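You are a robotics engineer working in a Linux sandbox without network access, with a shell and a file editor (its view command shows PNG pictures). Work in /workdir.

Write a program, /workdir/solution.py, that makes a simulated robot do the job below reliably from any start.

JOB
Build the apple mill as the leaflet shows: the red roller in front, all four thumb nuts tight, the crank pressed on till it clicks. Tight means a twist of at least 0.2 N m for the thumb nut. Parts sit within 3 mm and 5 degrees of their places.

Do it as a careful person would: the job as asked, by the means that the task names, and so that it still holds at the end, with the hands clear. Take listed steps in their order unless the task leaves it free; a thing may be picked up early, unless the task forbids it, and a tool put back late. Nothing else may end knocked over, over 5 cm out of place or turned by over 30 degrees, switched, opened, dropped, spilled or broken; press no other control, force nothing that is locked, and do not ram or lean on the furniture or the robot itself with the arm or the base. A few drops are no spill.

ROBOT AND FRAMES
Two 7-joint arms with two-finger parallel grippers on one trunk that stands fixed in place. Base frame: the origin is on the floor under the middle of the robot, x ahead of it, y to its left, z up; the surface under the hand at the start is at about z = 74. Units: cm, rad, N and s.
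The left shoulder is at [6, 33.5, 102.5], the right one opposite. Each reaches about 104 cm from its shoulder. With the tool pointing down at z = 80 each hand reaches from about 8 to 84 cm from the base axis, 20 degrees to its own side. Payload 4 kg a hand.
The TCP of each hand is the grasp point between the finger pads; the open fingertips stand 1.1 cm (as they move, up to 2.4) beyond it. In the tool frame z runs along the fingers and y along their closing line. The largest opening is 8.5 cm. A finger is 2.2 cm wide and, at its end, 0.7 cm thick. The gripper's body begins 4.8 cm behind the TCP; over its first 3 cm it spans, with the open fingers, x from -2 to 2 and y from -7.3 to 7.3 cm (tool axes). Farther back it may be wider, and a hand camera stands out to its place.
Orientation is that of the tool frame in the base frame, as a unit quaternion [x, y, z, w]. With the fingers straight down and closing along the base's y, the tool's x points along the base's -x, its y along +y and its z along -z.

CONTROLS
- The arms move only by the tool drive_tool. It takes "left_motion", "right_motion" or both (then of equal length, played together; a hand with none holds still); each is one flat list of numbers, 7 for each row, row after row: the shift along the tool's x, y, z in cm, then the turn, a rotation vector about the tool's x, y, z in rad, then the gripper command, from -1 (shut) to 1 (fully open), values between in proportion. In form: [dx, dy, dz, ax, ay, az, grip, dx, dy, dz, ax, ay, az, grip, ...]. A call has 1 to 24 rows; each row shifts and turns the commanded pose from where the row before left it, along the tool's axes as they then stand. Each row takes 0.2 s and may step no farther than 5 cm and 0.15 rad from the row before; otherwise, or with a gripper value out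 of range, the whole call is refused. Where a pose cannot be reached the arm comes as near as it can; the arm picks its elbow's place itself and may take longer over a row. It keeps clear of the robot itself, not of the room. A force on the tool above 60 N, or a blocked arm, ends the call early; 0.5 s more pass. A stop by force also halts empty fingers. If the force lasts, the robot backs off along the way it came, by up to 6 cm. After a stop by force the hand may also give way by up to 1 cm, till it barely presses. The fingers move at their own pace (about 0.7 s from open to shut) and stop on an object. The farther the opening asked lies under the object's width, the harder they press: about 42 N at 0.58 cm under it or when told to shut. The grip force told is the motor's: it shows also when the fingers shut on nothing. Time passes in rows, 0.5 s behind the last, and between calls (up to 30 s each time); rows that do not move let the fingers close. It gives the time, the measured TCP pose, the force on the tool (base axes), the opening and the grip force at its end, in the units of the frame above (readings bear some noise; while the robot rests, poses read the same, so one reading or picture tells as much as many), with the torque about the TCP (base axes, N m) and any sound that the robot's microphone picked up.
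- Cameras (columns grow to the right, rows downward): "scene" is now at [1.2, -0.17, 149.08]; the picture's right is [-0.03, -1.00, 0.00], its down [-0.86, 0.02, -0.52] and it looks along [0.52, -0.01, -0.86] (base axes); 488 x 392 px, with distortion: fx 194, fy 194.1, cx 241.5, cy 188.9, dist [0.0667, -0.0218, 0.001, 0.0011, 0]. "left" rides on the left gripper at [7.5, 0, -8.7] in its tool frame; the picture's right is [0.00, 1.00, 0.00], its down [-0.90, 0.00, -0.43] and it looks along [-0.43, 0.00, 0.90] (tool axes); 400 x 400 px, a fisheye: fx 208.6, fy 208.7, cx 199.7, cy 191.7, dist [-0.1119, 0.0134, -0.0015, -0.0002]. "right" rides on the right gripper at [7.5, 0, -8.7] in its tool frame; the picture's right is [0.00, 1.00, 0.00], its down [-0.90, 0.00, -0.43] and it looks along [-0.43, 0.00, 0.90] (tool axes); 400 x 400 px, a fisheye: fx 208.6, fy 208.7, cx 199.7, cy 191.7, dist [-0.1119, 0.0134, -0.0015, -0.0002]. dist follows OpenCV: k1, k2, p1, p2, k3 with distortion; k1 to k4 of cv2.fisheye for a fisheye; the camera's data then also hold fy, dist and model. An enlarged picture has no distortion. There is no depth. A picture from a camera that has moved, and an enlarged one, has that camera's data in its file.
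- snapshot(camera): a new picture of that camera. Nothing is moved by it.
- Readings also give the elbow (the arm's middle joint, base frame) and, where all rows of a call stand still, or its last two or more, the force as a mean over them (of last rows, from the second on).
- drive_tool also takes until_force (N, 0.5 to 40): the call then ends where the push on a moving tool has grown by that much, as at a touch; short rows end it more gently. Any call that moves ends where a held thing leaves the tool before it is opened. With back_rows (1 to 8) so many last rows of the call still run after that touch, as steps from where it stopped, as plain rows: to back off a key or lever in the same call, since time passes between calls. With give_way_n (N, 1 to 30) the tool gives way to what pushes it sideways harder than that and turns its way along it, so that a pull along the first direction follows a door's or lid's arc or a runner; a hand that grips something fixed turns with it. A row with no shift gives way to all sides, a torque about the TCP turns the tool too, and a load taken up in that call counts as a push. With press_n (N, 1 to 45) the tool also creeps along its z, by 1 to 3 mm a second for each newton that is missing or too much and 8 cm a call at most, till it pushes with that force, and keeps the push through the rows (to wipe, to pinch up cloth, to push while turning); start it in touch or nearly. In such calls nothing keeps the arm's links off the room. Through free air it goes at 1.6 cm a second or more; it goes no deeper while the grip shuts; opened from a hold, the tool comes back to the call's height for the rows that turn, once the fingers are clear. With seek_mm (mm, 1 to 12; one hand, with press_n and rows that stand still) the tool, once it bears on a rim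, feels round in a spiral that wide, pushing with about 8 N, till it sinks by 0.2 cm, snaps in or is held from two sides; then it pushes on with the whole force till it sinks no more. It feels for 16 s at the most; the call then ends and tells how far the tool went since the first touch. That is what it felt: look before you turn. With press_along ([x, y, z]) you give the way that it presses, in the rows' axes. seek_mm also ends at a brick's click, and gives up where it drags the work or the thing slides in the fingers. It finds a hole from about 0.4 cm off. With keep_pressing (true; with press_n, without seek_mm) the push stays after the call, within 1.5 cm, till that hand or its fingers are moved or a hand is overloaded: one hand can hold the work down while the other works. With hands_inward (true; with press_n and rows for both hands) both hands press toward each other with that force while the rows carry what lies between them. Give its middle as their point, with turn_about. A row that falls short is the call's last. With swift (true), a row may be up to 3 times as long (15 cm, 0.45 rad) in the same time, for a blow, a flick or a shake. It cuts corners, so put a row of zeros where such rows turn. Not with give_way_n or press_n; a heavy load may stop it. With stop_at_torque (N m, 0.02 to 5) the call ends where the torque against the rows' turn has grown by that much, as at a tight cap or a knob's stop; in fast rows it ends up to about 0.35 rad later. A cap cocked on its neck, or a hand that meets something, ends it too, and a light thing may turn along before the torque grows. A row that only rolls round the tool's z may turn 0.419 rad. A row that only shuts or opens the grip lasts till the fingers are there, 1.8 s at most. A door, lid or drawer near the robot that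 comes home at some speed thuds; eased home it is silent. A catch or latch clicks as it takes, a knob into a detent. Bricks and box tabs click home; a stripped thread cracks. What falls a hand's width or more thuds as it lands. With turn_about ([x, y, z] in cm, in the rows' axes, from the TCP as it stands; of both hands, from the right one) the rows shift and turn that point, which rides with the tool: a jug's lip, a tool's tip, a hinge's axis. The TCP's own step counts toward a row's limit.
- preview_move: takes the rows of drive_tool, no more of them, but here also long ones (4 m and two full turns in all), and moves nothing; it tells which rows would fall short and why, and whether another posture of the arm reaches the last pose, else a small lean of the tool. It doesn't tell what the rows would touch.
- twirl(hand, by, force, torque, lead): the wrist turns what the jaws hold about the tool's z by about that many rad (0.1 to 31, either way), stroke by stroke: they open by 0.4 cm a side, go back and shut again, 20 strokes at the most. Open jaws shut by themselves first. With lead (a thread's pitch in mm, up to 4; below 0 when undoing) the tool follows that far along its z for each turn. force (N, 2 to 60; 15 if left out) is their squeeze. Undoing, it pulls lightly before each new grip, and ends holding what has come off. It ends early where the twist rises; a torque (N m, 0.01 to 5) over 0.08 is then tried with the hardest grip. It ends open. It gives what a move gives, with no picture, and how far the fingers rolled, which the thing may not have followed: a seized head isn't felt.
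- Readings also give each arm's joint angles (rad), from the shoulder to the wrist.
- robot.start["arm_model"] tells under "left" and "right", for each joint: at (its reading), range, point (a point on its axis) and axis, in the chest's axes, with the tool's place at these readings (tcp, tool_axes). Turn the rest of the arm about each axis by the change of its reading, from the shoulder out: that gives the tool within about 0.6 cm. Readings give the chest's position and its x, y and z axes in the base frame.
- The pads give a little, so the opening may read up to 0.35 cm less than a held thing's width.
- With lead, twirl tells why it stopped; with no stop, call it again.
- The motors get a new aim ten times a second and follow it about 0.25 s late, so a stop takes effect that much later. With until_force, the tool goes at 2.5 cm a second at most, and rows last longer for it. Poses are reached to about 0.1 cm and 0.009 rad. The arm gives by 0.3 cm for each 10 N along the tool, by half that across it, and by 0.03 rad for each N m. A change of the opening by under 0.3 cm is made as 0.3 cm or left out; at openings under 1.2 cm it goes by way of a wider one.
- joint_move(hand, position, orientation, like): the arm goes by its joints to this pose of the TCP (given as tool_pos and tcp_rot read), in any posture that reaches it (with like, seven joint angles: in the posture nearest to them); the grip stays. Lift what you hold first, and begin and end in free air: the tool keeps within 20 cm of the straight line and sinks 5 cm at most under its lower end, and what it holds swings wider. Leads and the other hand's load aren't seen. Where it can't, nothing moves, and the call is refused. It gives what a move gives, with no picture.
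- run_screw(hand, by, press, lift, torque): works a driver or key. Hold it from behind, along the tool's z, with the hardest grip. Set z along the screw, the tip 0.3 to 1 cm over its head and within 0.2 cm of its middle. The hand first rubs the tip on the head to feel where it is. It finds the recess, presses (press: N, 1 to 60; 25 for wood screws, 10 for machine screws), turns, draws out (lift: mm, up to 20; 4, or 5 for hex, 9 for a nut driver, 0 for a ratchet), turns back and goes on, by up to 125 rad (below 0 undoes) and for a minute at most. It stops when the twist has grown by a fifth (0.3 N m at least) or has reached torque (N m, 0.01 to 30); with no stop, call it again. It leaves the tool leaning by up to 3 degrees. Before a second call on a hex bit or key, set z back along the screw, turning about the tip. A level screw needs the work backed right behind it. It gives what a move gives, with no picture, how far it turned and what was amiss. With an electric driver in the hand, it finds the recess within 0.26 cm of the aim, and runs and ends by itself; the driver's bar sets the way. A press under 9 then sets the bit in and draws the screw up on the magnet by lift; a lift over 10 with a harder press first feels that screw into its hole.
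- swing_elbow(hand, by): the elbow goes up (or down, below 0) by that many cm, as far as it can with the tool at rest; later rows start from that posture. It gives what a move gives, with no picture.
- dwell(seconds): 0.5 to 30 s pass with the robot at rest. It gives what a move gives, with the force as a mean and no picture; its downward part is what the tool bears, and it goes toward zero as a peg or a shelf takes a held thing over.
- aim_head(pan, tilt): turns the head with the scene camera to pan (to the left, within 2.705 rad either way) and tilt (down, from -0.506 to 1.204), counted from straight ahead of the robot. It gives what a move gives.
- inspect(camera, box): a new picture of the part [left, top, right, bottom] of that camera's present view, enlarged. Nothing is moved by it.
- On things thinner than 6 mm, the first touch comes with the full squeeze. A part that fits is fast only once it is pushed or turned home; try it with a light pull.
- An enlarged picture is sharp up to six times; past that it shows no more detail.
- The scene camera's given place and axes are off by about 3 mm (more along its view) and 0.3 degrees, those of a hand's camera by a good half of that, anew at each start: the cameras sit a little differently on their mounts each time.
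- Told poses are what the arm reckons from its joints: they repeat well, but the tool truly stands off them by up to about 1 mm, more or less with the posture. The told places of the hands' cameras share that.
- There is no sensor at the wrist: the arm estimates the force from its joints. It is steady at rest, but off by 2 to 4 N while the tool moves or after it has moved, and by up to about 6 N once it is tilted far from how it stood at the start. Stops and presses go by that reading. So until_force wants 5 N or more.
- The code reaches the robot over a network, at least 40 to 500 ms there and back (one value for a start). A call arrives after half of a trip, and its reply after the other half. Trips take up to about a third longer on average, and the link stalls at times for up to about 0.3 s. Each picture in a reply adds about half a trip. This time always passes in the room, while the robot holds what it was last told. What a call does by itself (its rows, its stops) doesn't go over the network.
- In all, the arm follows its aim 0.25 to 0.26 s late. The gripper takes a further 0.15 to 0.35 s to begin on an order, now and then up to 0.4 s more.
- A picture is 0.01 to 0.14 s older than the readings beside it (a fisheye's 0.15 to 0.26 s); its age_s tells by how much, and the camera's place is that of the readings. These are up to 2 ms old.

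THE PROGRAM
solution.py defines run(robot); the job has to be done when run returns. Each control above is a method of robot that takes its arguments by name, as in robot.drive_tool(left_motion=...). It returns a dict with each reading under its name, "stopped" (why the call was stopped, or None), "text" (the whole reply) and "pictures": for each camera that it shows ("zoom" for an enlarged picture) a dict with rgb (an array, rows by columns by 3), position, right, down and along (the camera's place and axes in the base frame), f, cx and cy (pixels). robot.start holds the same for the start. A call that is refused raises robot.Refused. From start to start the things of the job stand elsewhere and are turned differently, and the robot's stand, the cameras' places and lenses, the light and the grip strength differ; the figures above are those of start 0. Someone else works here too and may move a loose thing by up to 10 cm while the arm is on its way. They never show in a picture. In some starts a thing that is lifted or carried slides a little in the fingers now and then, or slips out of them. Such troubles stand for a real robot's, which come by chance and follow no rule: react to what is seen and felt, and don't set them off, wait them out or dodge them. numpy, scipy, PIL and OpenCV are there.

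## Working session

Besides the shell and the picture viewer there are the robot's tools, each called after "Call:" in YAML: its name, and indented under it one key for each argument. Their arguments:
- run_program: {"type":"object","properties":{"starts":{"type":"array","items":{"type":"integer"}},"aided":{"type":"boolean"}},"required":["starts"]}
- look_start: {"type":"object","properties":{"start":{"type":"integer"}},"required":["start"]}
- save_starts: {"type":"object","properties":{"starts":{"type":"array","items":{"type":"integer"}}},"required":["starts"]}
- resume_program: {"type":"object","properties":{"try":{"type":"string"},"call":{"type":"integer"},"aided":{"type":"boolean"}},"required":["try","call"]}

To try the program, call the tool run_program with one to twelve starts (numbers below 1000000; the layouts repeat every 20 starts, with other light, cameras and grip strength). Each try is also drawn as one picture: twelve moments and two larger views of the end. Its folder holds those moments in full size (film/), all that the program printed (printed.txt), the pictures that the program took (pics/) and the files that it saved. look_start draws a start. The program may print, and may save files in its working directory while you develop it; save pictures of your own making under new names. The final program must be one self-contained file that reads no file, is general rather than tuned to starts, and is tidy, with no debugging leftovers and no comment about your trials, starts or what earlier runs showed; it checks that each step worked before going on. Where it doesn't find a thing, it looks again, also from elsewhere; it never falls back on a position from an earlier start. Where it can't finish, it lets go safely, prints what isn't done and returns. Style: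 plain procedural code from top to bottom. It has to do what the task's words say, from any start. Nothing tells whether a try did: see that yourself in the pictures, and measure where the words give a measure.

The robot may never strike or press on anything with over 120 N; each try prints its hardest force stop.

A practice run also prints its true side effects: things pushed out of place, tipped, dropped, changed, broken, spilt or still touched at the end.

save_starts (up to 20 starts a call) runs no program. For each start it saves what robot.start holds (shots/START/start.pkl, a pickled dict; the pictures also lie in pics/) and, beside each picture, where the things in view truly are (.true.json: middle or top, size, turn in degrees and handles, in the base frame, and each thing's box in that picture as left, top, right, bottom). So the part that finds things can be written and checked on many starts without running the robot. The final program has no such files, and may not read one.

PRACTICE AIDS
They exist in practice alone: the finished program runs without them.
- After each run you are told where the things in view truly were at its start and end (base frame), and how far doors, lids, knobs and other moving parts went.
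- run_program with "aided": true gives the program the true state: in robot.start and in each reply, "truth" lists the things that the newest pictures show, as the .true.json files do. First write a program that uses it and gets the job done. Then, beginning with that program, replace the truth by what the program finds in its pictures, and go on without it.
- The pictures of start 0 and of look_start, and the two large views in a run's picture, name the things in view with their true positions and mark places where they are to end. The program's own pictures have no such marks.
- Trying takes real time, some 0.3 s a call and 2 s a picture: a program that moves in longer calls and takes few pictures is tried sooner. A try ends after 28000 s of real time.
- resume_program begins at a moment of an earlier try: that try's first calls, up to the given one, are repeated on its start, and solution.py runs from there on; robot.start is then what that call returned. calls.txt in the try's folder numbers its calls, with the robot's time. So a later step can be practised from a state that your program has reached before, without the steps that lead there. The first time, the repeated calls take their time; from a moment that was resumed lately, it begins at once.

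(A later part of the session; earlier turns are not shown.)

```bash
cd /workdir; cat src/00_head* src/10_geometry* src/20_shapes* src/25_parts*
```

```text
"""Builds the apple mill: pan, bearing blocks, rollers, clamp bars, thumb nuts, hopper, crank.

Parts are found by matching their shapes to the pictures. Each is picked up, compared with its
place in one hand-camera picture, put in by feel and checked. Lengths are in cm."""
from functools import lru_cache, partial
from itertools import product

import cv2
import numpy as np
from numpy.linalg import inv, norm
from scipy.ndimage import map_coordinates, uniform_filter
from scipy.optimize import least_squares
from scipy.spatial import ConvexHull
from scipy.spatial.transform import Rotation
# ---------------------------------------------------------------- poses and cameras

def pose(p=(0, 0, 0), yaw=0.0, pitch=0.0, roll=0.0):
    """A 4 x 4 pose from a place and turns in degrees about z, then y, then x."""
    T = np.eye(4)
    T[:3, :3] = Rotation.from_euler("ZYX", [yaw, pitch, roll], degrees=True).as_matrix()
    T[:3, 3] = p
    return T


def small_move(v):
    """The pose of a shift v[:3] and a rotation vector v[3:]."""
    T = np.eye(4)
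    T[:3, :3] = Rotation.from_rotvec(v[3:]).as_matrix()
    T[:3, 3] = v[:3]
    return T


def as_move(T):
    return np.r_[T[:3, 3], Rotation.from_matrix(T[:3, :3]).as_rotvec()]


def carry(T, points):
    return np.asarray(points, float) @ T[:3, :3].T + T[:3, 3]


def shifted(T, by):
    return pose(by) @ T


def unit(v):
    v = np.asarray(v, float)
    return v / np.maximum(norm(v, axis=-1, keepdims=True), 1e-9)


def yaw_of(T):
    return np.degrees(np.arctan2(T[1, 0], T[0, 0]))


def view_of(picture):
    """A picture with its lens, its camera's pose and a smoothed copy for finding edges."""
    u, _, vt = np.linalg.svd(np.column_stack([picture[k] for k in ("right", "down", "along")]))
    T = pose(picture["position"])
    T[:3, :3] = u @ vt
    image = cv2.GaussianBlur(picture["rgb"].astype(np.float32), (0, 0), 0.8)
    return dict(picture, T=T, image=image)


def project(view, points):
    x, y, z = carry(inv(view["T"]), np.atleast_2d(points)).T
    if view.get("model") == "fisheye":
        r = np.hypot(x, y) + 1e-9
        angle = np.minimum(np.arctan2(r, z), 1.5)
        bent = angle * np.polyval(np.r_[view["dist"][::-1], 1], angle ** 2) / r
        a, b = x * bent, y * bent
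    else:
        a, b = x / np.maximum(z, 0.05), y / np.maximum(z, 0.05)
        if "dist" in view:
            r2 = np.minimum(a * a + b * b, 3.0)
            bent = 1 + view["dist"][0] * r2 + view["dist"][1] * r2 ** 2
            a, b = a * bent, b * bent
    return np.column_stack([view["cx"] + view["f"] * a, view["cy"] + view.get("fy", view["f"]) * b])


def in_picture(view, pixels, margin=2):
    rows, columns = view["rgb"].shape[:2]
    return np.all((pixels >= margin) & (pixels <= [columns - 1 - margin, rows - 1 - margin]), axis=-1)


def colours_at(image, pixels):
    flat = pixels.reshape(-1, pixels.shape[-2], 2).astype(np.float32)
    got = cv2.remap(image, flat[..., 0], flat[..., 1], cv2.INTER_LINEAR, borderMode=cv2.BORDER_REPLICATE)
    return got.reshape(pixels.shape[:-1] + image.shape[2:])
# ---------------------------------------------------------------- shapes

def new_shape(spacing):
    """Edge points with their directions, round rods, convex solids, and points on the solids' edges."""
    return dict(spacing=spacing, edges=np.zeros((0, 6)), rods=np.zeros((0, 7)), solids=[], skin=np.zeros((0, 3)))


def spread(a, b, spacing):
    n = int(norm(np.subtract(b, a)) / spacing + 0.6137) or 1
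    return np.asarray(a) + np.outer((np.arange(n) + 0.5) / n, np.subtract(b, a))


def add_line(shape, a, b):
    points = spread(a, b, shape["spacing"])
    along = np.tile(unit(np.subtract(b, a)), (len(points), 1))
    shape["edges"] = np.vstack([shape["edges"], np.hstack([points, along])])


def add_loop(shape, corners):
    for a, b in zip(corners, np.roll(corners, -1, axis=0)):
        add_line(shape, a, b)


def rectangle(x0, x1, y0, y1, z):
    return np.array([[x0, y0, z], [x1, y0, z], [x1, y1, z], [x0, y1, z]], float)


def circle(middle, axis, radius, n):
    u = unit(np.cross(axis, [0.48, 0.6, 0.64]))
    angles = np.arange(n) * 2 * np.pi / n
    return middle + radius * (np.outer(np.cos(angles), u) + np.outer(np.sin(angles), np.cross(unit(axis), u)))


def add_ring(shape, middle, axis, radius):
    points = circle(middle, axis, radius, max(12, int(6.2832 * radius / shape["spacing"])))
    along = unit(np.cross(axis, points - middle))
    shape["edges"] = np.vstack([shape["edges"], np.hstack([points, along])])


def add_solid(shape, corners):
    corners = np.asarray(corners, float)
    hull = ConvexHull(corners)
    planes = hull.equations[np.unique(hull.equations.round(4) + 0.0, axis=0, return_index=True)[1]]
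    on_plane = np.abs(corners @ planes[:, :3].T + planes[:, 3]) < 1e-3
    pairs = np.argwhere(np.triu(on_plane.astype(int) @ on_plane.T.astype(int), 1) >= 2)
    shape["skin"] = np.vstack([shape["skin"], corners] + [spread(corners[i], corners[j], 0.5) for i, j in pairs])
    shape["solids"].append(dict(planes=planes, corners=corners, low=corners.min(axis=0), high=corners.max(axis=0)))


def add_prism(shape, foot, top, lines=True):
    add_solid(shape, np.vstack([foot, top]))
    if lines:
        add_loop(shape, foot)
        add_loop(shape, top)
        for a, b in zip(foot, top):
            add_line(shape, a, b)


def add_box(shape, x0, x1, y0, y1, z0, z1, lines=True):
    add_prism(shape, rectangle(x0, x1, y0, y1, z0), rectangle(x0, x1, y0, y1, z1), lines)


def add_rod(shape, a, b, radius, rings=(True, True)):
    axis = unit(np.subtract(b, a))
    points = spread(a, b, shape["spacing"])
    shape["rods"] = np.vstack([shape["rods"], np.hstack([points, np.tile(np.r_[axis, radius], (len(points), 1))])])
    add_solid(shape, np.vstack([circle(end, axis, radius, 12) for end in (a, b)]))
    for end, wanted in zip((a, b), rings):
        if wanted:
            add_ring(shape, np.array(end, float), axis, radius)


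def outline(shape, eye):
    """Edge points and directions of a shape as seen from eye, in the shape's own axes."""
    at, axis, radius = shape["rods"][:, :3], shape["rods"][:, 3:6], shape["rods"][:, 6:]
    across = np.cross(axis, eye - at)
    near = np.minimum(radius / (norm(across, axis=1, keepdims=True) + 1e-9), 1.0)
    at = at + radius * near * np.cross(unit(across), axis)
    side = radius * np.sqrt(1 - near ** 2) * unit(across)
    edges = np.vstack([shape["edges"], np.hstack([at + side, axis]), np.hstack([at - side, axis])])
    return edges[:, :3], edges[:, 3:]


def hidden(shape, T, eye, points):
    """Which points the shape at pose T hides from eye."""
    eye, points = carry(inv(T), eye), carry(inv(T), points)
    out = np.zeros(len(points), bool)
    for solid in shape["solids"]:
        planes = solid["planes"]
        height = points @ planes[:, :3].T + planes[:, 3] + 0.012
        rate = (eye - points) @ planes[:, :3].T
        cross = -height / np.where(np.abs(rate) < 1e-9, 1e-9, rate)
        enter = np.where(rate < 0, cross, 0).max(axis=1)
        leave = np.where(rate >= 0, cross, 1).min(axis=1)
        out |= np.maximum(enter, 0) < np.minimum(leave, 1)
    return out


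def nearest(shape, points, limit):
    """How far the nearest of these points, in the shape's own axes, stays from it; limit at the most."""
    least = limit
    for solid in shape["solids"]:
        margin = max(least, 0.0)
        close = points[np.all((points > solid["low"] - margin) & (points < solid["high"] + margin), axis=1)]
        if len(close):
            least = min(least, (close @ solid["planes"][:, :3].T + solid["planes"][:, 3]).max(axis=1).min())
    return least


def near_points(points, shape, limit):
    low, high = shape["corners"].min(axis=0) - max(limit, 0.0), shape["corners"].max(axis=0) + max(limit, 0.0)
    return points[np.all((points > low) & (points < high), axis=1)]


def gap_between(one, at, other, other_at, limit):
    """The clearance between two shapes, limit at the most."""
    if norm(at[:3, 3] - other_at[:3, 3]) > one["radius"] + other["radius"] + limit:
        return limit
    relative = inv(other_at) @ at
    limit = nearest(other, near_points(carry(relative, one["skin"]), other, limit), limit)
    return nearest(one, near_points(carry(inv(relative), other["skin"]), one, limit), limit)


def finished(shape, **facts):
    corners = np.vstack([solid["corners"] for solid in shape["solids"]])
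    return dict(shape, corners=corners, size=np.ptp(corners, axis=0), radius=norm(corners, axis=1).max(), **facts)
# ---------------------------------------------------------------- the parts, in their axes as they sit in the mill

UP = np.array([0.0, 0.0, 1.0])


def frame_shape():
    s = new_shape(0.25)
    add_box(s, -8.97, 8.97, -9.97, 9.97, 0, 0.78, lines=False)
    add_loop(s, rectangle(-8.97, 8.97, -9.97, 9.97, 0.78))
    add_box(s, 6.7, 7.7, -5.1, 5.1, 0.8, 3.8)
    for side in (-1, 1):
        add_box(s, -7.53, 7.53, side * 5.1, side * 7.7, 0.8, 11.0)
        for end in (-1, 1):
            add_loop(s, rectangle(end * 1.35, end * 3.85, side * 5.55, side * 7.25, 11.0))
            add_rod(s, (end * 6.2, side * 6.4, 11.0), (end * 6.2, side * 6.4, 12.25), 0.79)
            add_rod(s, (end * 6.2, side * 6.4, 12.25), (end * 6.2, side * 6.4, 14.1), 0.3, (False, False))
    return finished(s, colour="green", level=6.0, period=360, rests=[pose()])


def rack_shape():
    s = new_shape(0.3)
    add_box(s, -6.15, 6.15, -8.9, 8.9, 0, 0.55)
    for side in (-1, 1):
        for x0, x1 in ((-6.0, -4.5), (-3.3, 3.3), (4.5, 6.0)):
            add_box(s, x0, x1, side * 5.9, side * 6.9, 0.55, 3.6)
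    return finished(s)


def leaflet_shape():
    s = new_shape(0.5)
    face = np.array([[0, -21, 0.2], [0, 21, 0.2], [14.6, 21, 26.6], [14.6, -21, 26.6]])
    add_solid(s, np.vstack([face, face[2:] * [1.32, 1, 0]]))
    add_loop(s, face)
    return finished(s, colour="bright", level=0.0, period=360, rests=[pose()], patches=[face])


def rounded(half_x, half_y, radius, z):
    angles = np.radians([0, 45, 90, 90, 135, 180, 180, 225, 270, 270, 315, 360])
    signs = np.repeat([(1, 1), (-1, 1), (-1, -1), (1, -1)], 3, axis=0)
    flat = signs * [half_x - radius, half_y - radius] + radius * np.column_stack([np.cos(angles), np.sin(angles)])
    return np.column_stack([flat, np.full(12, z)])


def add_walls(shape, foot, rim, thickness):
    for i in range(len(rim)):
        outer = np.array([foot[i - 1], foot[i], rim[i - 1], rim[i]])
        add_solid(shape, np.vstack([outer, outer - thickness * np.sign(outer) * [1, 1, 0]]))


def pan_shape():
    s = new_shape(0.25)
    rim = rounded(6.49, 4.78, 0.65, 4.94)
    corners = [0, 2, 3, 5, 6, 8, 9, 11]
    add_walls(s, rim[corners] * [1, 1, 0], rim[corners], 0.25)
    add_box(s, -6.2, 6.2, -4.5, 4.5, 0, 0.2, lines=False)
    add_loop(s, rim)
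    add_loop(s, rounded(6.49, 4.78, 0.65, 0.3))
    s["spacing"] = 0.08
    add_box(s, -10.92, -6.5, -1.07, 1.07, 3.2, 4.58)
    handle = s["solids"][-1]["corners"]
    tipped = [pose((-2.5, 0, 6.49), pitch=90), pose((0, 2.5, 4.78), roll=90), pose((0, 0, 4.94), roll=180)]
    return finished(s, colour="grey", level=4.9, period=360, rests=[pose()], patches=[rim, handle], tipped=tipped,
                    bulk=[np.vstack([rim * [1, 1, 0], rim]), handle])


def block_shape():
    s = new_shape(0.1)
    half = [(1.19, 0), (1.19, 2.59), (0.69, 2.59), (0.545, 2.44), (0.545, 1.4)]
    face = np.array([(x, 0.785, z) for x, z in half + [(-x, z) for x, z in half[::-1]]])
    back = face * [1, -1, 1]
    add_loop(s, face)
    add_loop(s, back)
    for a, b in zip(face, back):
        add_line(s, a, b)
    add_box(s, -1.19, 1.19, -0.785, 0.785, 0, 1.4, lines=False)
    for horn in (slice(0, 5), slice(5, 10)):
        add_solid(s, np.vstack([face[horn], back[horn]]))
    rests = [pose(), pose((0, 1.3, 0.8), roll=90), pose((-1.3, 0, 1.2), pitch=90), pose((0, 0, 2.6), roll=180)]
    return finished(s, colour="brass", level=1.6, period=180, rests=rests)


def roller_shape(colour, right_end):
    s = new_shape(0.2)
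    add_rod(s, (0, -4.77, 0), (0, 4.77, 0), 2.3)
    s["spacing"] = 0.1
    add_rod(s, (0, 4.77, 0), (0, 7.75, 0), 0.49, (False, True))
    add_rod(s, (0, -4.77, 0), (0, right_end, 0), 0.49, (False, True))
    return finished(s, colour=colour, level=2.7, period=180 if colour == "bright" else 360,
                    rests=[pose((0, 0, 2.25))], patches=[s["solids"][0]["corners"]])


def bar_shape():
    s = new_shape(0.15)
    add_box(s, -7.5, 7.5, -1.1, 1.1, 0, 1.0)
    add_rod(s, (0, 0, 1.0), (0, 0, 2.05), 0.39, (False, False))
    for end in (-1, 1):
        add_ring(s, np.array([end * 6.2, 0, 1.0]), UP, 0.345)
    tipped = [pose((0, 0, 0.85), roll=50), pose((0, 0, 7.05), pitch=70), pose((0, 0.5, 1.1), roll=90),
              pose((0, 0, 2.08), pitch=8.4, roll=180)]
    return finished(s, colour="bright", level=1.0, period=180, rests=[pose()], tipped=tipped)


def nut_shape():
    s = new_shape(0.1)
    add_rod(s, (0, 0, 0.45), (0, 0, 1.68), 1.33)
    add_rod(s, (0, 0, 0), (0, 0, 0.45), 0.8, (True, False))
    for z in (0, 1.68):
        add_ring(s, z * UP, UP, 0.33)
    rests = [pose(), pose((0, 1.05, 1.3), roll=90), pose((0, 0, 1.68), roll=180)]
    return finished(s, colour="dark", level=1.4, period=0, rests=rests)


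def hopper_shape():
    s = new_shape(0.25)
    foot, rim = rectangle(-3.95, 3.95, -5.07, 5.07, 0.9), rectangle(-7.15, 7.15, -7.53, 7.53, 9.52)
    add_walls(s, foot, rim, 0.12)
    add_loop(s, rim)
    add_loop(s, rim - 0.14 * np.sign(rim) * [1, 1, 0])
    add_loop(s, foot)
    for a, b in zip(foot, rim):
        add_line(s, a, b)
    add_box(s, -0.77, 0.77, -6.88, 6.88, 8.0, 9.38)
    for side in (-1, 1):
        add_box(s, -3, 3, side * 5.3, side * 7.7, 0, 0.35)
        add_ring(s, np.array([0, side * 6.4, 0.35]), UP, 0.5)
    tipped = [pose((0, 4.8, 7.7), roll=91), pose((-4.8, 0, 3.4), pitch=69.6), pose((0, 0, 9.52), roll=180)]
    return finished(s, colour="grey", level=9.5, period=180, rests=[pose()], patches=[rim], tipped=tipped,
                    bulk=[np.vstack([foot, rim])])


def crank_shape():
    s = new_shape(0.12)
    add_rod(s, (0, 0, 0), (0, -2.2, 0), 1.295)
    add_box(s, 1.15, 7.97, -0.76, -0.02, -0.72, 0.72)
    patches = [solid["corners"] for solid in s["solids"]]
    add_rod(s, (6.9, -0.76, 0), (6.9, -5.72, 0), 0.93)
    add_ring(s, np.zeros(3), (0, 1, 0), 0.67)
    add_ring(s, np.array([0, -2.4, 0]), (0, 1, 0), 1.08)
    rests = [pose(roll=-90), pose((0, 0, 1.3), pitch=2.9), pose((0, 0, 1.3), pitch=2.9, roll=180)]
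    return finished(s, colour="red", level=1.2, period=360, rests=rests, patches=patches)


SHAPES = {"frame": frame_shape(), "rack": rack_shape(), "leaflet": leaflet_shape(), "pan": pan_shape(),
          "block": block_shape(), "white roller": roller_shape("bright", -7.75),
          "red roller": roller_shape("red", -10.45), "bar": bar_shape(), "nut": nut_shape(),
          "hopper": hopper_shape(), "crank": crank_shape()}


def fingertip(gap):
    """How far the fingertips stand beyond the TCP at this opening."""
    return 2.4 - 5.7 * (1 - np.sqrt(1 - ((gap / 2 - 0.6) / 5.7) ** 2))


@lru_cache(maxsize=None)
def gripper_shape(gap):
    """The hand with its camera and wrist, in the tool's axes."""
    s = new_shape(0.5)
    tip, half = fingertip(gap), gap / 2
    for side in (-1, 1):
        add_box(s, -1.1, 1.1, side * half, side * (half + 0.75), tip - 3.8, tip, lines=False)
        add_box(s, -0.9, 0.9, side * (half + 0.7), side * (half + 1.35), tip - 3.8, tip - 0.6, lines=False)
        link = [(half + 0.05, tip - 3.8), (half + 1.4, tip - 3.6), (half + 3.1, tip - 4.4),
                (6.2 + 0.13 * gap, tip - 9.0), (4.0, -10.0), (half * 0.45 + 0.05, -6.0)]
        add_solid(s, [(x * (1.45 if z > tip - 5 else 2.0), side * y, z) for y, z in link for x in (-1, 1)])
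    add_solid(s, [(x, side * y, z) for x in (-2, 2) for side in (-1, 1) for y, z in ((2.4, -4.8), (4.2, -8), (3.8, -10.5))])
    add_solid(s, np.vstack([circle(z * UP, UP, r, 10) for z, r in ((-10.0, 4.0), (-16.0, 4.9), (-35.0, 4.9))]))
    add_box(s, -5.5, -2.9, -1.8, 1.8, -12.1, -8.3, lines=False)
    sight = list(s["solids"])
    add_box(s, 3.5, 9.6, -1.3, 1.3, -12.5, -8.2, lines=False)
    add_box(s, 3.5, 7.7, -4.7, 4.7, -16.2, -13.6, lines=False)
    return finished(s, sight=dict(solids=sight))
```

```bash
cd /workdir; cat src/30_fit* src/40_find* src/45_cloud*
```

```text
# ---------------------------------------------------------------- fitting shapes to pictures

def seen_edges(shape, T, view, blockers):
    """The unhidden edge points of a shape: own places, pixels and normals in the picture."""
    eye = view["T"][:3, 3]
    own, along = outline(shape, carry(inv(T), eye))
    points = carry(T, own)
    pixels = project(view, points)
    keep = np.flatnonzero(in_picture(view, pixels, 3))
    for other, at in [(shape, T)] + list(blockers) + view.get("blockers", []):
        keep = keep[~hidden(other, at, eye, points[keep])]
    tangent = unit(project(view, points[keep] + 0.01 * along[keep] @ T[:3, :3].T) - pixels[keep])
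    return own[keep], pixels[keep], tangent[:, ::-1] * [1, -1]


def edge_profile(view, pixels, normals, reach):
    """Steps along each normal, and how fast the colour changes at each of them."""
    steps = np.arange(-reach - 1, reach + 1.01, 0.5)
    across = pixels[:, None] + steps[None, :, None] * normals[:, None]
    tangent = (normals[:, ::-1] * [1, -1])[:, None]
    colours = sum(colours_at(view["image"], across + k * tangent) for k in (-2, -1, 0, 1, 2)) / 5
    return steps[1:-1], norm(colours[:, 2:] - colours[:, :-2], axis=2)


def edge_offsets(view, pixels, normals, reach):
    """How far along its normal each point's best edge lies, and a weight for it."""
    steps, slope = edge_profile(view, pixels, normals, reach)
    mid = slope[:, 1:-1]
    peak = (mid >= slope[:, :-2]) & (mid > slope[:, 2:]) & (mid > 2.0)
    worth = np.where(peak, np.sqrt(mid) * np.exp(-(steps[1:-1] / reach) ** 2), 0)
    k, i = worth.argmax(axis=1) + 1, np.arange(len(pixels))
    a, b, c = slope[i, k - 1], slope[i, k], slope[i, k + 1]
    found = worth.max(axis=1) > 0
    offset = steps[k] + 0.25 * (a - c) / np.minimum(a - 2 * b + c, -1e-6)
    return np.where(found, offset, reach), np.where(found, b ** 2 / (b ** 2 + 36), 0)


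def fit(shape, T, views, slack, blockers=(), reaches=(8, 5, 3, 2, 2), axes=None, expected=None):
    """Pulls a shape's edges onto those in the pictures.

    slack holds the spread allowed about the expected pose, along and about the given axes (else the base's).
    Gives the pose, the share of its edges that are confirmed, and how many edge points were seen."""
    expected = T if expected is None else expected
    axes = pose(expected[:3, 3]) if axes is None else axes
    inner = inv(axes) @ expected
    move, prior = as_move(inv(axes) @ T @ inv(inner)), 4.0 / np.square(slack)
    for reach in reaches:
        rates, offsets, weights = [], [], []
        for view in views:
            own, pixels, normals = seen_edges(shape, T, view, blockers)
            if len(own):
                offset, weight = edge_offsets(view, pixels, normals, reach)
                nudged = [project(view, carry(axes @ small_move(move + 1e-4 * e) @ inner, own)) for e in np.eye(6)]
                rates.append(np.column_stack([((p - pixels) * normals).sum(axis=1) / 1e-4 for p in nudged]))
                offsets.append(offset)
                weights.append(weight)
        if sum(map(len, offsets)) < 8:
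            return T, 0.0, 0
        rate, offset, weight, step = np.vstack(rates), np.concatenate(offsets), np.concatenate(weights), np.zeros(6)
        for width in reach * np.array([1, 0.7, 0.5, 0.4, 0.35, 0.35]):
            w = weight / (1 + ((offset - rate @ step) / width) ** 2) ** 2
            step = np.linalg.solve(rate.T @ (rate * w[:, None]) + np.diag(prior), rate.T @ (w * offset) - prior * move)
        move = move + step
        T = axes @ small_move(move) @ inner
    return T, float(np.mean(weight * (np.abs(offset - rate @ step) < 1.2))), len(offset)


def align(shape, T, view, turns, reach, blockers=()):
    """A coarse search over turns about the vertical and shifts of the picture; gives the best pose and score."""
    grid = np.arange(-reach, reach + 0.1, 1.5)
    shifts = np.stack(np.meshgrid(grid, grid), axis=-1).reshape(-1, 2)
    best = (T, 0.0)
    for turn in turns:
        turned = pose(T[:3, 3], turn) @ pose(-T[:3, 3]) @ T
        own, pixels, normals = seen_edges(shape, turned, view, blockers)
        if len(own) < 8:
            continue
        every = slice(None, None, len(own) // 250 + 1)
        steps, slope = edge_profile(view, pixels[every], normals[every], 1.5 * reach + 1)
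        worth = cv2.GaussianBlur(slope ** 2 / (slope ** 2 + 36), (7, 1), 1.5)
        index = np.rint((normals[every] @ shifts.T - steps[0]) * 2).astype(int)
        scores = np.take_along_axis(worth, index, axis=1).mean(axis=0)
        if scores.max() > best[1]:
            middle = carry(turned, own).mean(axis=0)
            depth = (middle - view["T"][:3, 3]) @ view["T"][:3, 2]
            best = (shifted(turned, view["T"][:3, :2] @ shifts[scores.argmax()] * depth / view["f"]), scores.max())
    return best
# ---------------------------------------------------------------- finding parts

def ramp(values, low, high):
    return np.clip((values - low) / (high - low), 0, 1)


def table_colour(view, middle):
    """The colour of the bare table in a picture."""
    grid = np.mgrid[-24:34:1.0, -58:58:1.0].reshape(2, -1).T
    pixels = project(view, np.column_stack([grid, np.zeros(len(grid))]) + middle)
    colours = np.log(colours_at(view["image"], pixels[in_picture(view, pixels)][None])[0] + 4)
    redness = colours[:, 0] - colours[:, 2]
    low, high = np.percentile(redness, [55, 90])
    return np.exp(np.median(colours[(redness >= low) & (redness <= high)], axis=0))


def colour_mask(view, colour):
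    """How much each pixel looks like this colour, judged against the table's."""
    red, green, blue = np.log((view["image"] + 4) / view["table"]).transpose(2, 0, 1)
    warm, yellow = red - green, green - blue
    if colour == "green":
        return ramp(-warm, 0.33, 0.55)
    if colour == "red":
        return ramp(warm, 0.25, 0.5) * ramp(-yellow, -0.25, -0.05)
    if colour == "brass":
        return ramp(yellow, 0.2, 0.45)
    grey = ramp(-warm - yellow, 0.12, 0.3) * ramp(warm, -0.7, -0.55)
    if colour == "bright":
        return grey * ramp(green, 0.0, 0.35)
    if colour == "dark":
        return np.maximum(grey * ramp(-green, -0.7, -0.4), ramp(-green, 0.9, 1.3) * ramp(-yellow, -0.15, 0))
    return grey


def paint(canvas, polygons):
    for polygon in polygons:
        hull = cv2.convexHull(np.clip(polygon * 8, -1e5, 1e5).astype(np.int32))
        cv2.fillConvexPoly(canvas, hull, 1.0, cv2.LINE_8, 3)
    return canvas


def patches_of(shape):
    return shape.get("patches") or [solid["corners"] for solid in shape["solids"]]


def covered(view, things):
    """The pixels that these things take up."""
    canvas = np.zeros(view["rgb"].shape[:2], np.float32)
    for shape, T in things:
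        ahead = [c for c in (carry(T, solid["corners"]) for solid in shape["solids"])
                 if (carry(inv(view["T"]), c)[:, 2] > 0.5).any()]
        paint(canvas, [project(view, corners) for corners in ahead])
    return canvas


def colour_match(shape, T, view, mask, known):
    """The share of a shape's pixels that have its colour, less part of that share around it."""
    inside = paint(np.zeros_like(mask), [project(view, carry(T, patch)) for patch in patches_of(shape)])
    width = int(0.5 * view["f"] / norm(T[:3, 3] - view["T"][:3, 3])) + 2
    whole = cv2.dilate(covered(view, [(shape, T)]), np.ones((3, 3), np.uint8))
    around = (cv2.dilate(whole, np.ones((2 * width + 1,) * 2, np.uint8)) - whole) * (1 - known)
    inside *= 1 - known
    return (mask * inside).sum() / (inside.sum() + 20) - 0.6 * (mask * around).sum() / (around.sum() + 20)


def silhouette_peaks(shape, rest, view, mask, middle, half, least=0.3):
    """Where on the table, and turned how, a resting shape covers the colour mask best."""
    scale = 3.0 if shape["radius"] < 4 else 2.0 if shape["radius"] < 9 else 1.0
    level, eye = middle[2] + shape["level"], view["T"][:3, 3]
    pad = int((shape["radius"] + 2.5) * scale)
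    xs, ys = [c + np.arange(-int(h * scale) - pad, int(h * scale) + pad + 1) / scale for c, h in zip(middle, half)]
    grid = np.stack(np.broadcast_arrays(xs[None, :], ys[:, None], level), axis=-1)
    pixels = project(view, grid.reshape(-1, 3)).reshape(len(ys), len(xs), 2)
    flat = colours_at(cv2.GaussianBlur(mask, (0, 0), 1.0), pixels) * in_picture(view, pixels).astype(np.float32)
    period = shape["period"] if rest[2, 2] > 0.9 or rest[2, 2] < -0.9 else 360
    turns = np.arange(0, max(period, 1), 30 if shape["radius"] < 4 else 7.5)
    scores = []
    for turn in turns:
        masks = []
        for patches in (patches_of(shape), [solid["corners"] for solid in shape["solids"]]):
            rays = [carry(pose(middle, turn) @ rest, patch) - eye for patch in patches]
            outlines = [(eye + ray * (level - eye[2]) / ray[:, 2:] - middle)[:, :2] * scale + pad for ray in rays]
            masks.append(paint(np.zeros((2 * pad + 1,) * 2, np.float32), outlines))
        inside, whole = masks[0], np.maximum(*masks)
        around = cv2.dilate(whole, np.ones((5, 5), np.uint8)) - whole
        scores.append(cv2.matchTemplate(flat, inside / inside.sum() - 0.8 * around / around.sum(), cv2.TM_CCORR))
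    best, which = np.max(scores, axis=0), np.argmax(scores, axis=0)
    peaks = np.argwhere((best > least) & (best >= cv2.dilate(best, np.ones((7, 7), np.uint8))))
    peaks = sorted(peaks, key=lambda peak: -best[tuple(peak)])[:7]
    return [pose((xs[j + pad], ys[i + pad], middle[2]), turns[which[i, j]]) @ rest for i, j in peaks]


def onto_level(T, view, z):
    """The pose slid along the camera's ray till its origin has this height."""
    ray = T[:3, 3] - view["T"][:3, 3]
    return shifted(T, ray * (z - T[2, 3]) / ray[2])


def settle_on_table(shape, T, view, mask, known, blockers):
    """Refines a rough resting pose; gives a score for the match, and the pose."""
    pixels_per_cm = view["f"] / norm(T[:3, 3] - view["T"][:3, 3])
    turns = np.arange(-24, 25, 8) if shape["radius"] < 4 else np.arange(-7.5, 8, 2.5)
    if shape["period"] == 0 and abs(T[2, 2]) > 0.9:
        turns = [0]
    start, _ = align(shape, T, view, turns, min(pixels_per_cm * (0.4 + 0.1 * shape["radius"]), 18), blockers)
    start = onto_level(start, view, T[2, 3])
    T, edges, _ = max((fit(shape, start, [view], (1, 1, 0.01, 1e-3, 1e-3, 0.3), blockers, reaches)
                       for reaches in ((5, 3, 2), (10, 8, 5, 3, 2))), key=lambda result: result[1])
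    in_view = in_picture(view, project(view, carry(T, shape["skin"]))).mean()
    return edges * colour_match(shape, T, view, mask, known) * min(1.0, in_view / 0.8), T


def detect(kind, view, middle, half, blockers, rests=None, guesses=()):
    """The resting poses of a kind of part within half of middle in a picture, with scores, the best first."""
    shape = SHAPES[kind]
    known = covered(view, list(blockers) + view.get("blockers", []))
    mask = colour_mask(view, shape["colour"]) * (1 - known)
    starts = [T for rest in rests or shape["rests"] for T in silhouette_peaks(shape, rest, view, mask, middle, half)]
    if kind in ("pan", "red roller"):
        starts += [T @ pose(yaw=180) for T in starts]
    found = [settle_on_table(shape, T, view, mask, known, blockers) for T in starts + list(guesses)]
    return sorted(found, key=lambda item: -item[0])
# ---------------------------------------------------------------- finding parts that lie askew

def known_scene(view, things):
    """For each pixel: how far ahead the nearest known solid is, and its number."""
    rows, columns = view["rgb"].shape[:2]
    u, v = np.meshgrid((np.arange(columns) - view["cx"]) / view["f"], (np.arange(rows) - view["cy"]) / view["f"])
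    rays = np.dstack([u, v, np.ones_like(u)])
    depth, number = np.full(u.shape, 1e3, np.float32), np.zeros(u.shape, int)
    for k, (solid, T) in enumerate([(solid, T) for shape, T in things for solid in shape["solids"]], 1):
        there = covered(view, [(dict(solids=[solid]), T)]) > 0
        planes = solid["planes"] @ inv(T) @ view["T"]
        rate = rays[there] @ planes[:, :3].T
        enter = np.where(rate < 0, -planes[:, 3] / np.minimum(rate, -1e-9), 0).max(axis=1)
        number[there] = np.where(enter < depth[there], k, number[there])
        depth[there] = np.minimum(enter, depth[there])
    return depth, number


def colour_cloud(kind, views, points, things):
    """For a grid of points: how well the pictures agree that something unknown of a part's colour is there."""
    votes, voters = 0.0, 1.5
    for view in views:
        depth, number = known_scene(view, things + view["blockers"])
        mask = colour_mask(view, SHAPES[kind]["colour"])
        usual = (np.bincount(number.ravel(), mask.ravel()) / np.maximum(np.bincount(number.ravel()), 1))[number]
        said = cv2.GaussianBlur((mask * (1 - usual) - (1 - mask)).astype(np.float32), (0, 0), 1.0)
        pixels = project(view, points.reshape(-1, 3)).reshape(points.shape[:-1] + (2,))
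        seen = in_picture(view, pixels) & (carry(inv(view["T"]), points)[..., 2] < colours_at(depth, pixels))
        votes, voters = votes + seen * colours_at(said, pixels), voters + seen
    return votes / voters


def grid_of(low, high, step):
    return np.stack(np.meshgrid(*[np.arange(a, b, step) for a, b in zip(low, high)], indexing="ij"), axis=-1)


def filling(shape, n, rng):
    """Points spread through the coloured bulk of a shape."""
    hulls = [ConvexHull(corners) for corners in shape.get("bulk") or patches_of(shape)]
    points = rng.uniform(shape["corners"].min(axis=0), shape["corners"].max(axis=0), (40 * n, 3))
    inside = np.any([(points @ hull.equations[:, :3].T + hull.equations[:, 3]).max(axis=1) < 0 for hull in hulls], axis=0)
    return points[inside][:n]


def poses_in_cloud(kind, views, near, things):
    """Lets a swarm of poses creep into the cloud of a part's colour; gives the best ones that differ from each other."""
    shape, rng, n = SHAPES[kind], np.random.default_rng(0), 600
    points, size = filling(shape, 150, rng), shape["size"].max()
    middle, low, step = points.mean(axis=0), near - size - 1, (size + 1) / 30
    grid = grid_of(low, near + size + 1, step)
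    cloud = np.where(grid[..., 2] > state["table"], colour_cloud(kind, views, grid, things), -1.0)

    def worth(places, turns):
        cells = (np.einsum("nij,pj->inp", turns.as_matrix(), points - middle) + (places - low).T[:, :, None]) / step
        return map_coordinates(cloud, cells, order=1, cval=-1.0).mean(axis=1)

    places, turns = near + rng.normal(0, size / 6, (n, 3)), Rotation.from_quat(rng.normal(size=(n, 4)))
    scores = worth(places, turns)
    for stride in np.geomspace(0.4, 0.03, 120):
        moved = places + rng.normal(0, stride * size / 4, (n, 3))
        turned = Rotation.from_rotvec(rng.normal(0, stride, (n, 3))) * turns
        now = worth(moved, turned)
        better = (now > scores)[:, None]
        places, scores = np.where(better, moved, places), np.maximum(now, scores)
        turns = Rotation.from_quat(np.where(better, turned.as_quat(), turns.as_quat()))
    chosen = []
    for i in np.argsort(-scores):
        T = small_move(np.r_[places[i], turns[i].as_rotvec()]) @ pose(-middle)
        alike = (np.less(apart(nearest_twin(kind, T, other), other), (size / 8, 0.35)).all() for other in chosen)
        if len(chosen) < 50 and not any(alike):
            chosen.append(T)
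    return chosen


def fit_anyhow(kind, views, near, things):
    """The pose of a part near a point, at any height and tilt, from pictures from several sides; and how well it fits."""
    shape, starts, found = SHAPES[kind], poses_in_cloud(kind, views, near, things), []
    for rest, view in product(shape["rests"] + shape.get("tipped", []), views[:2]):
        T = pose(np.r_[near[:2] - middle_of(dict(kind=kind, T=rest))[:2], state["table"]]) @ rest
        starts.append(onto_level(align(shape, T, view, range(0, 360, 6), 60, things)[0], view, T[2, 3]))
    for start in starts:
        T, edges, count = fit(shape, start, views, (1, 1, 1, 0.5, 0.5, 0.5), things, (14, 10, 8, 5, 3, 2))
        if count > 60 and norm(middle_of(dict(kind=kind, T=T)) - near) < shape["size"].max():
            found.append((edges + 0.25 * np.clip(clearance(shape, T, things, 0.0) + 0.15, -0.4, 0.0), T))
    score, T = best_of(found)
    if T is not None and "roller" in kind:
        T = max((T @ pose(pitch=spin) for spin in range(360)), key=lambda spun: spun[2, 2])
    return score, T


def cloud_peaks(kind, views, spot):
    """Up to three places round a spot where something unknown of a part's colour may be."""
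    grid = grid_of(np.r_[spot[:2] - 18, state["table"] + 0.3], np.r_[spot[:2] + 18, state["table"] + 17], 0.5)
    cloud, peaks = uniform_filter(colour_cloud(kind, views, grid, obstacles()), 3) - 0.25, []
    while len(peaks) < 3 and cloud.max() > 0:
        top = grid[np.unravel_index(cloud.argmax(), cloud.shape)]
        around = norm(grid - top, axis=-1) < 0.8 * SHAPES[kind]["size"].max()
        peaks.append(np.average(grid[around], axis=0, weights=np.maximum(cloud[around], 0)))
        cloud[around] = 0
    return peaks
```

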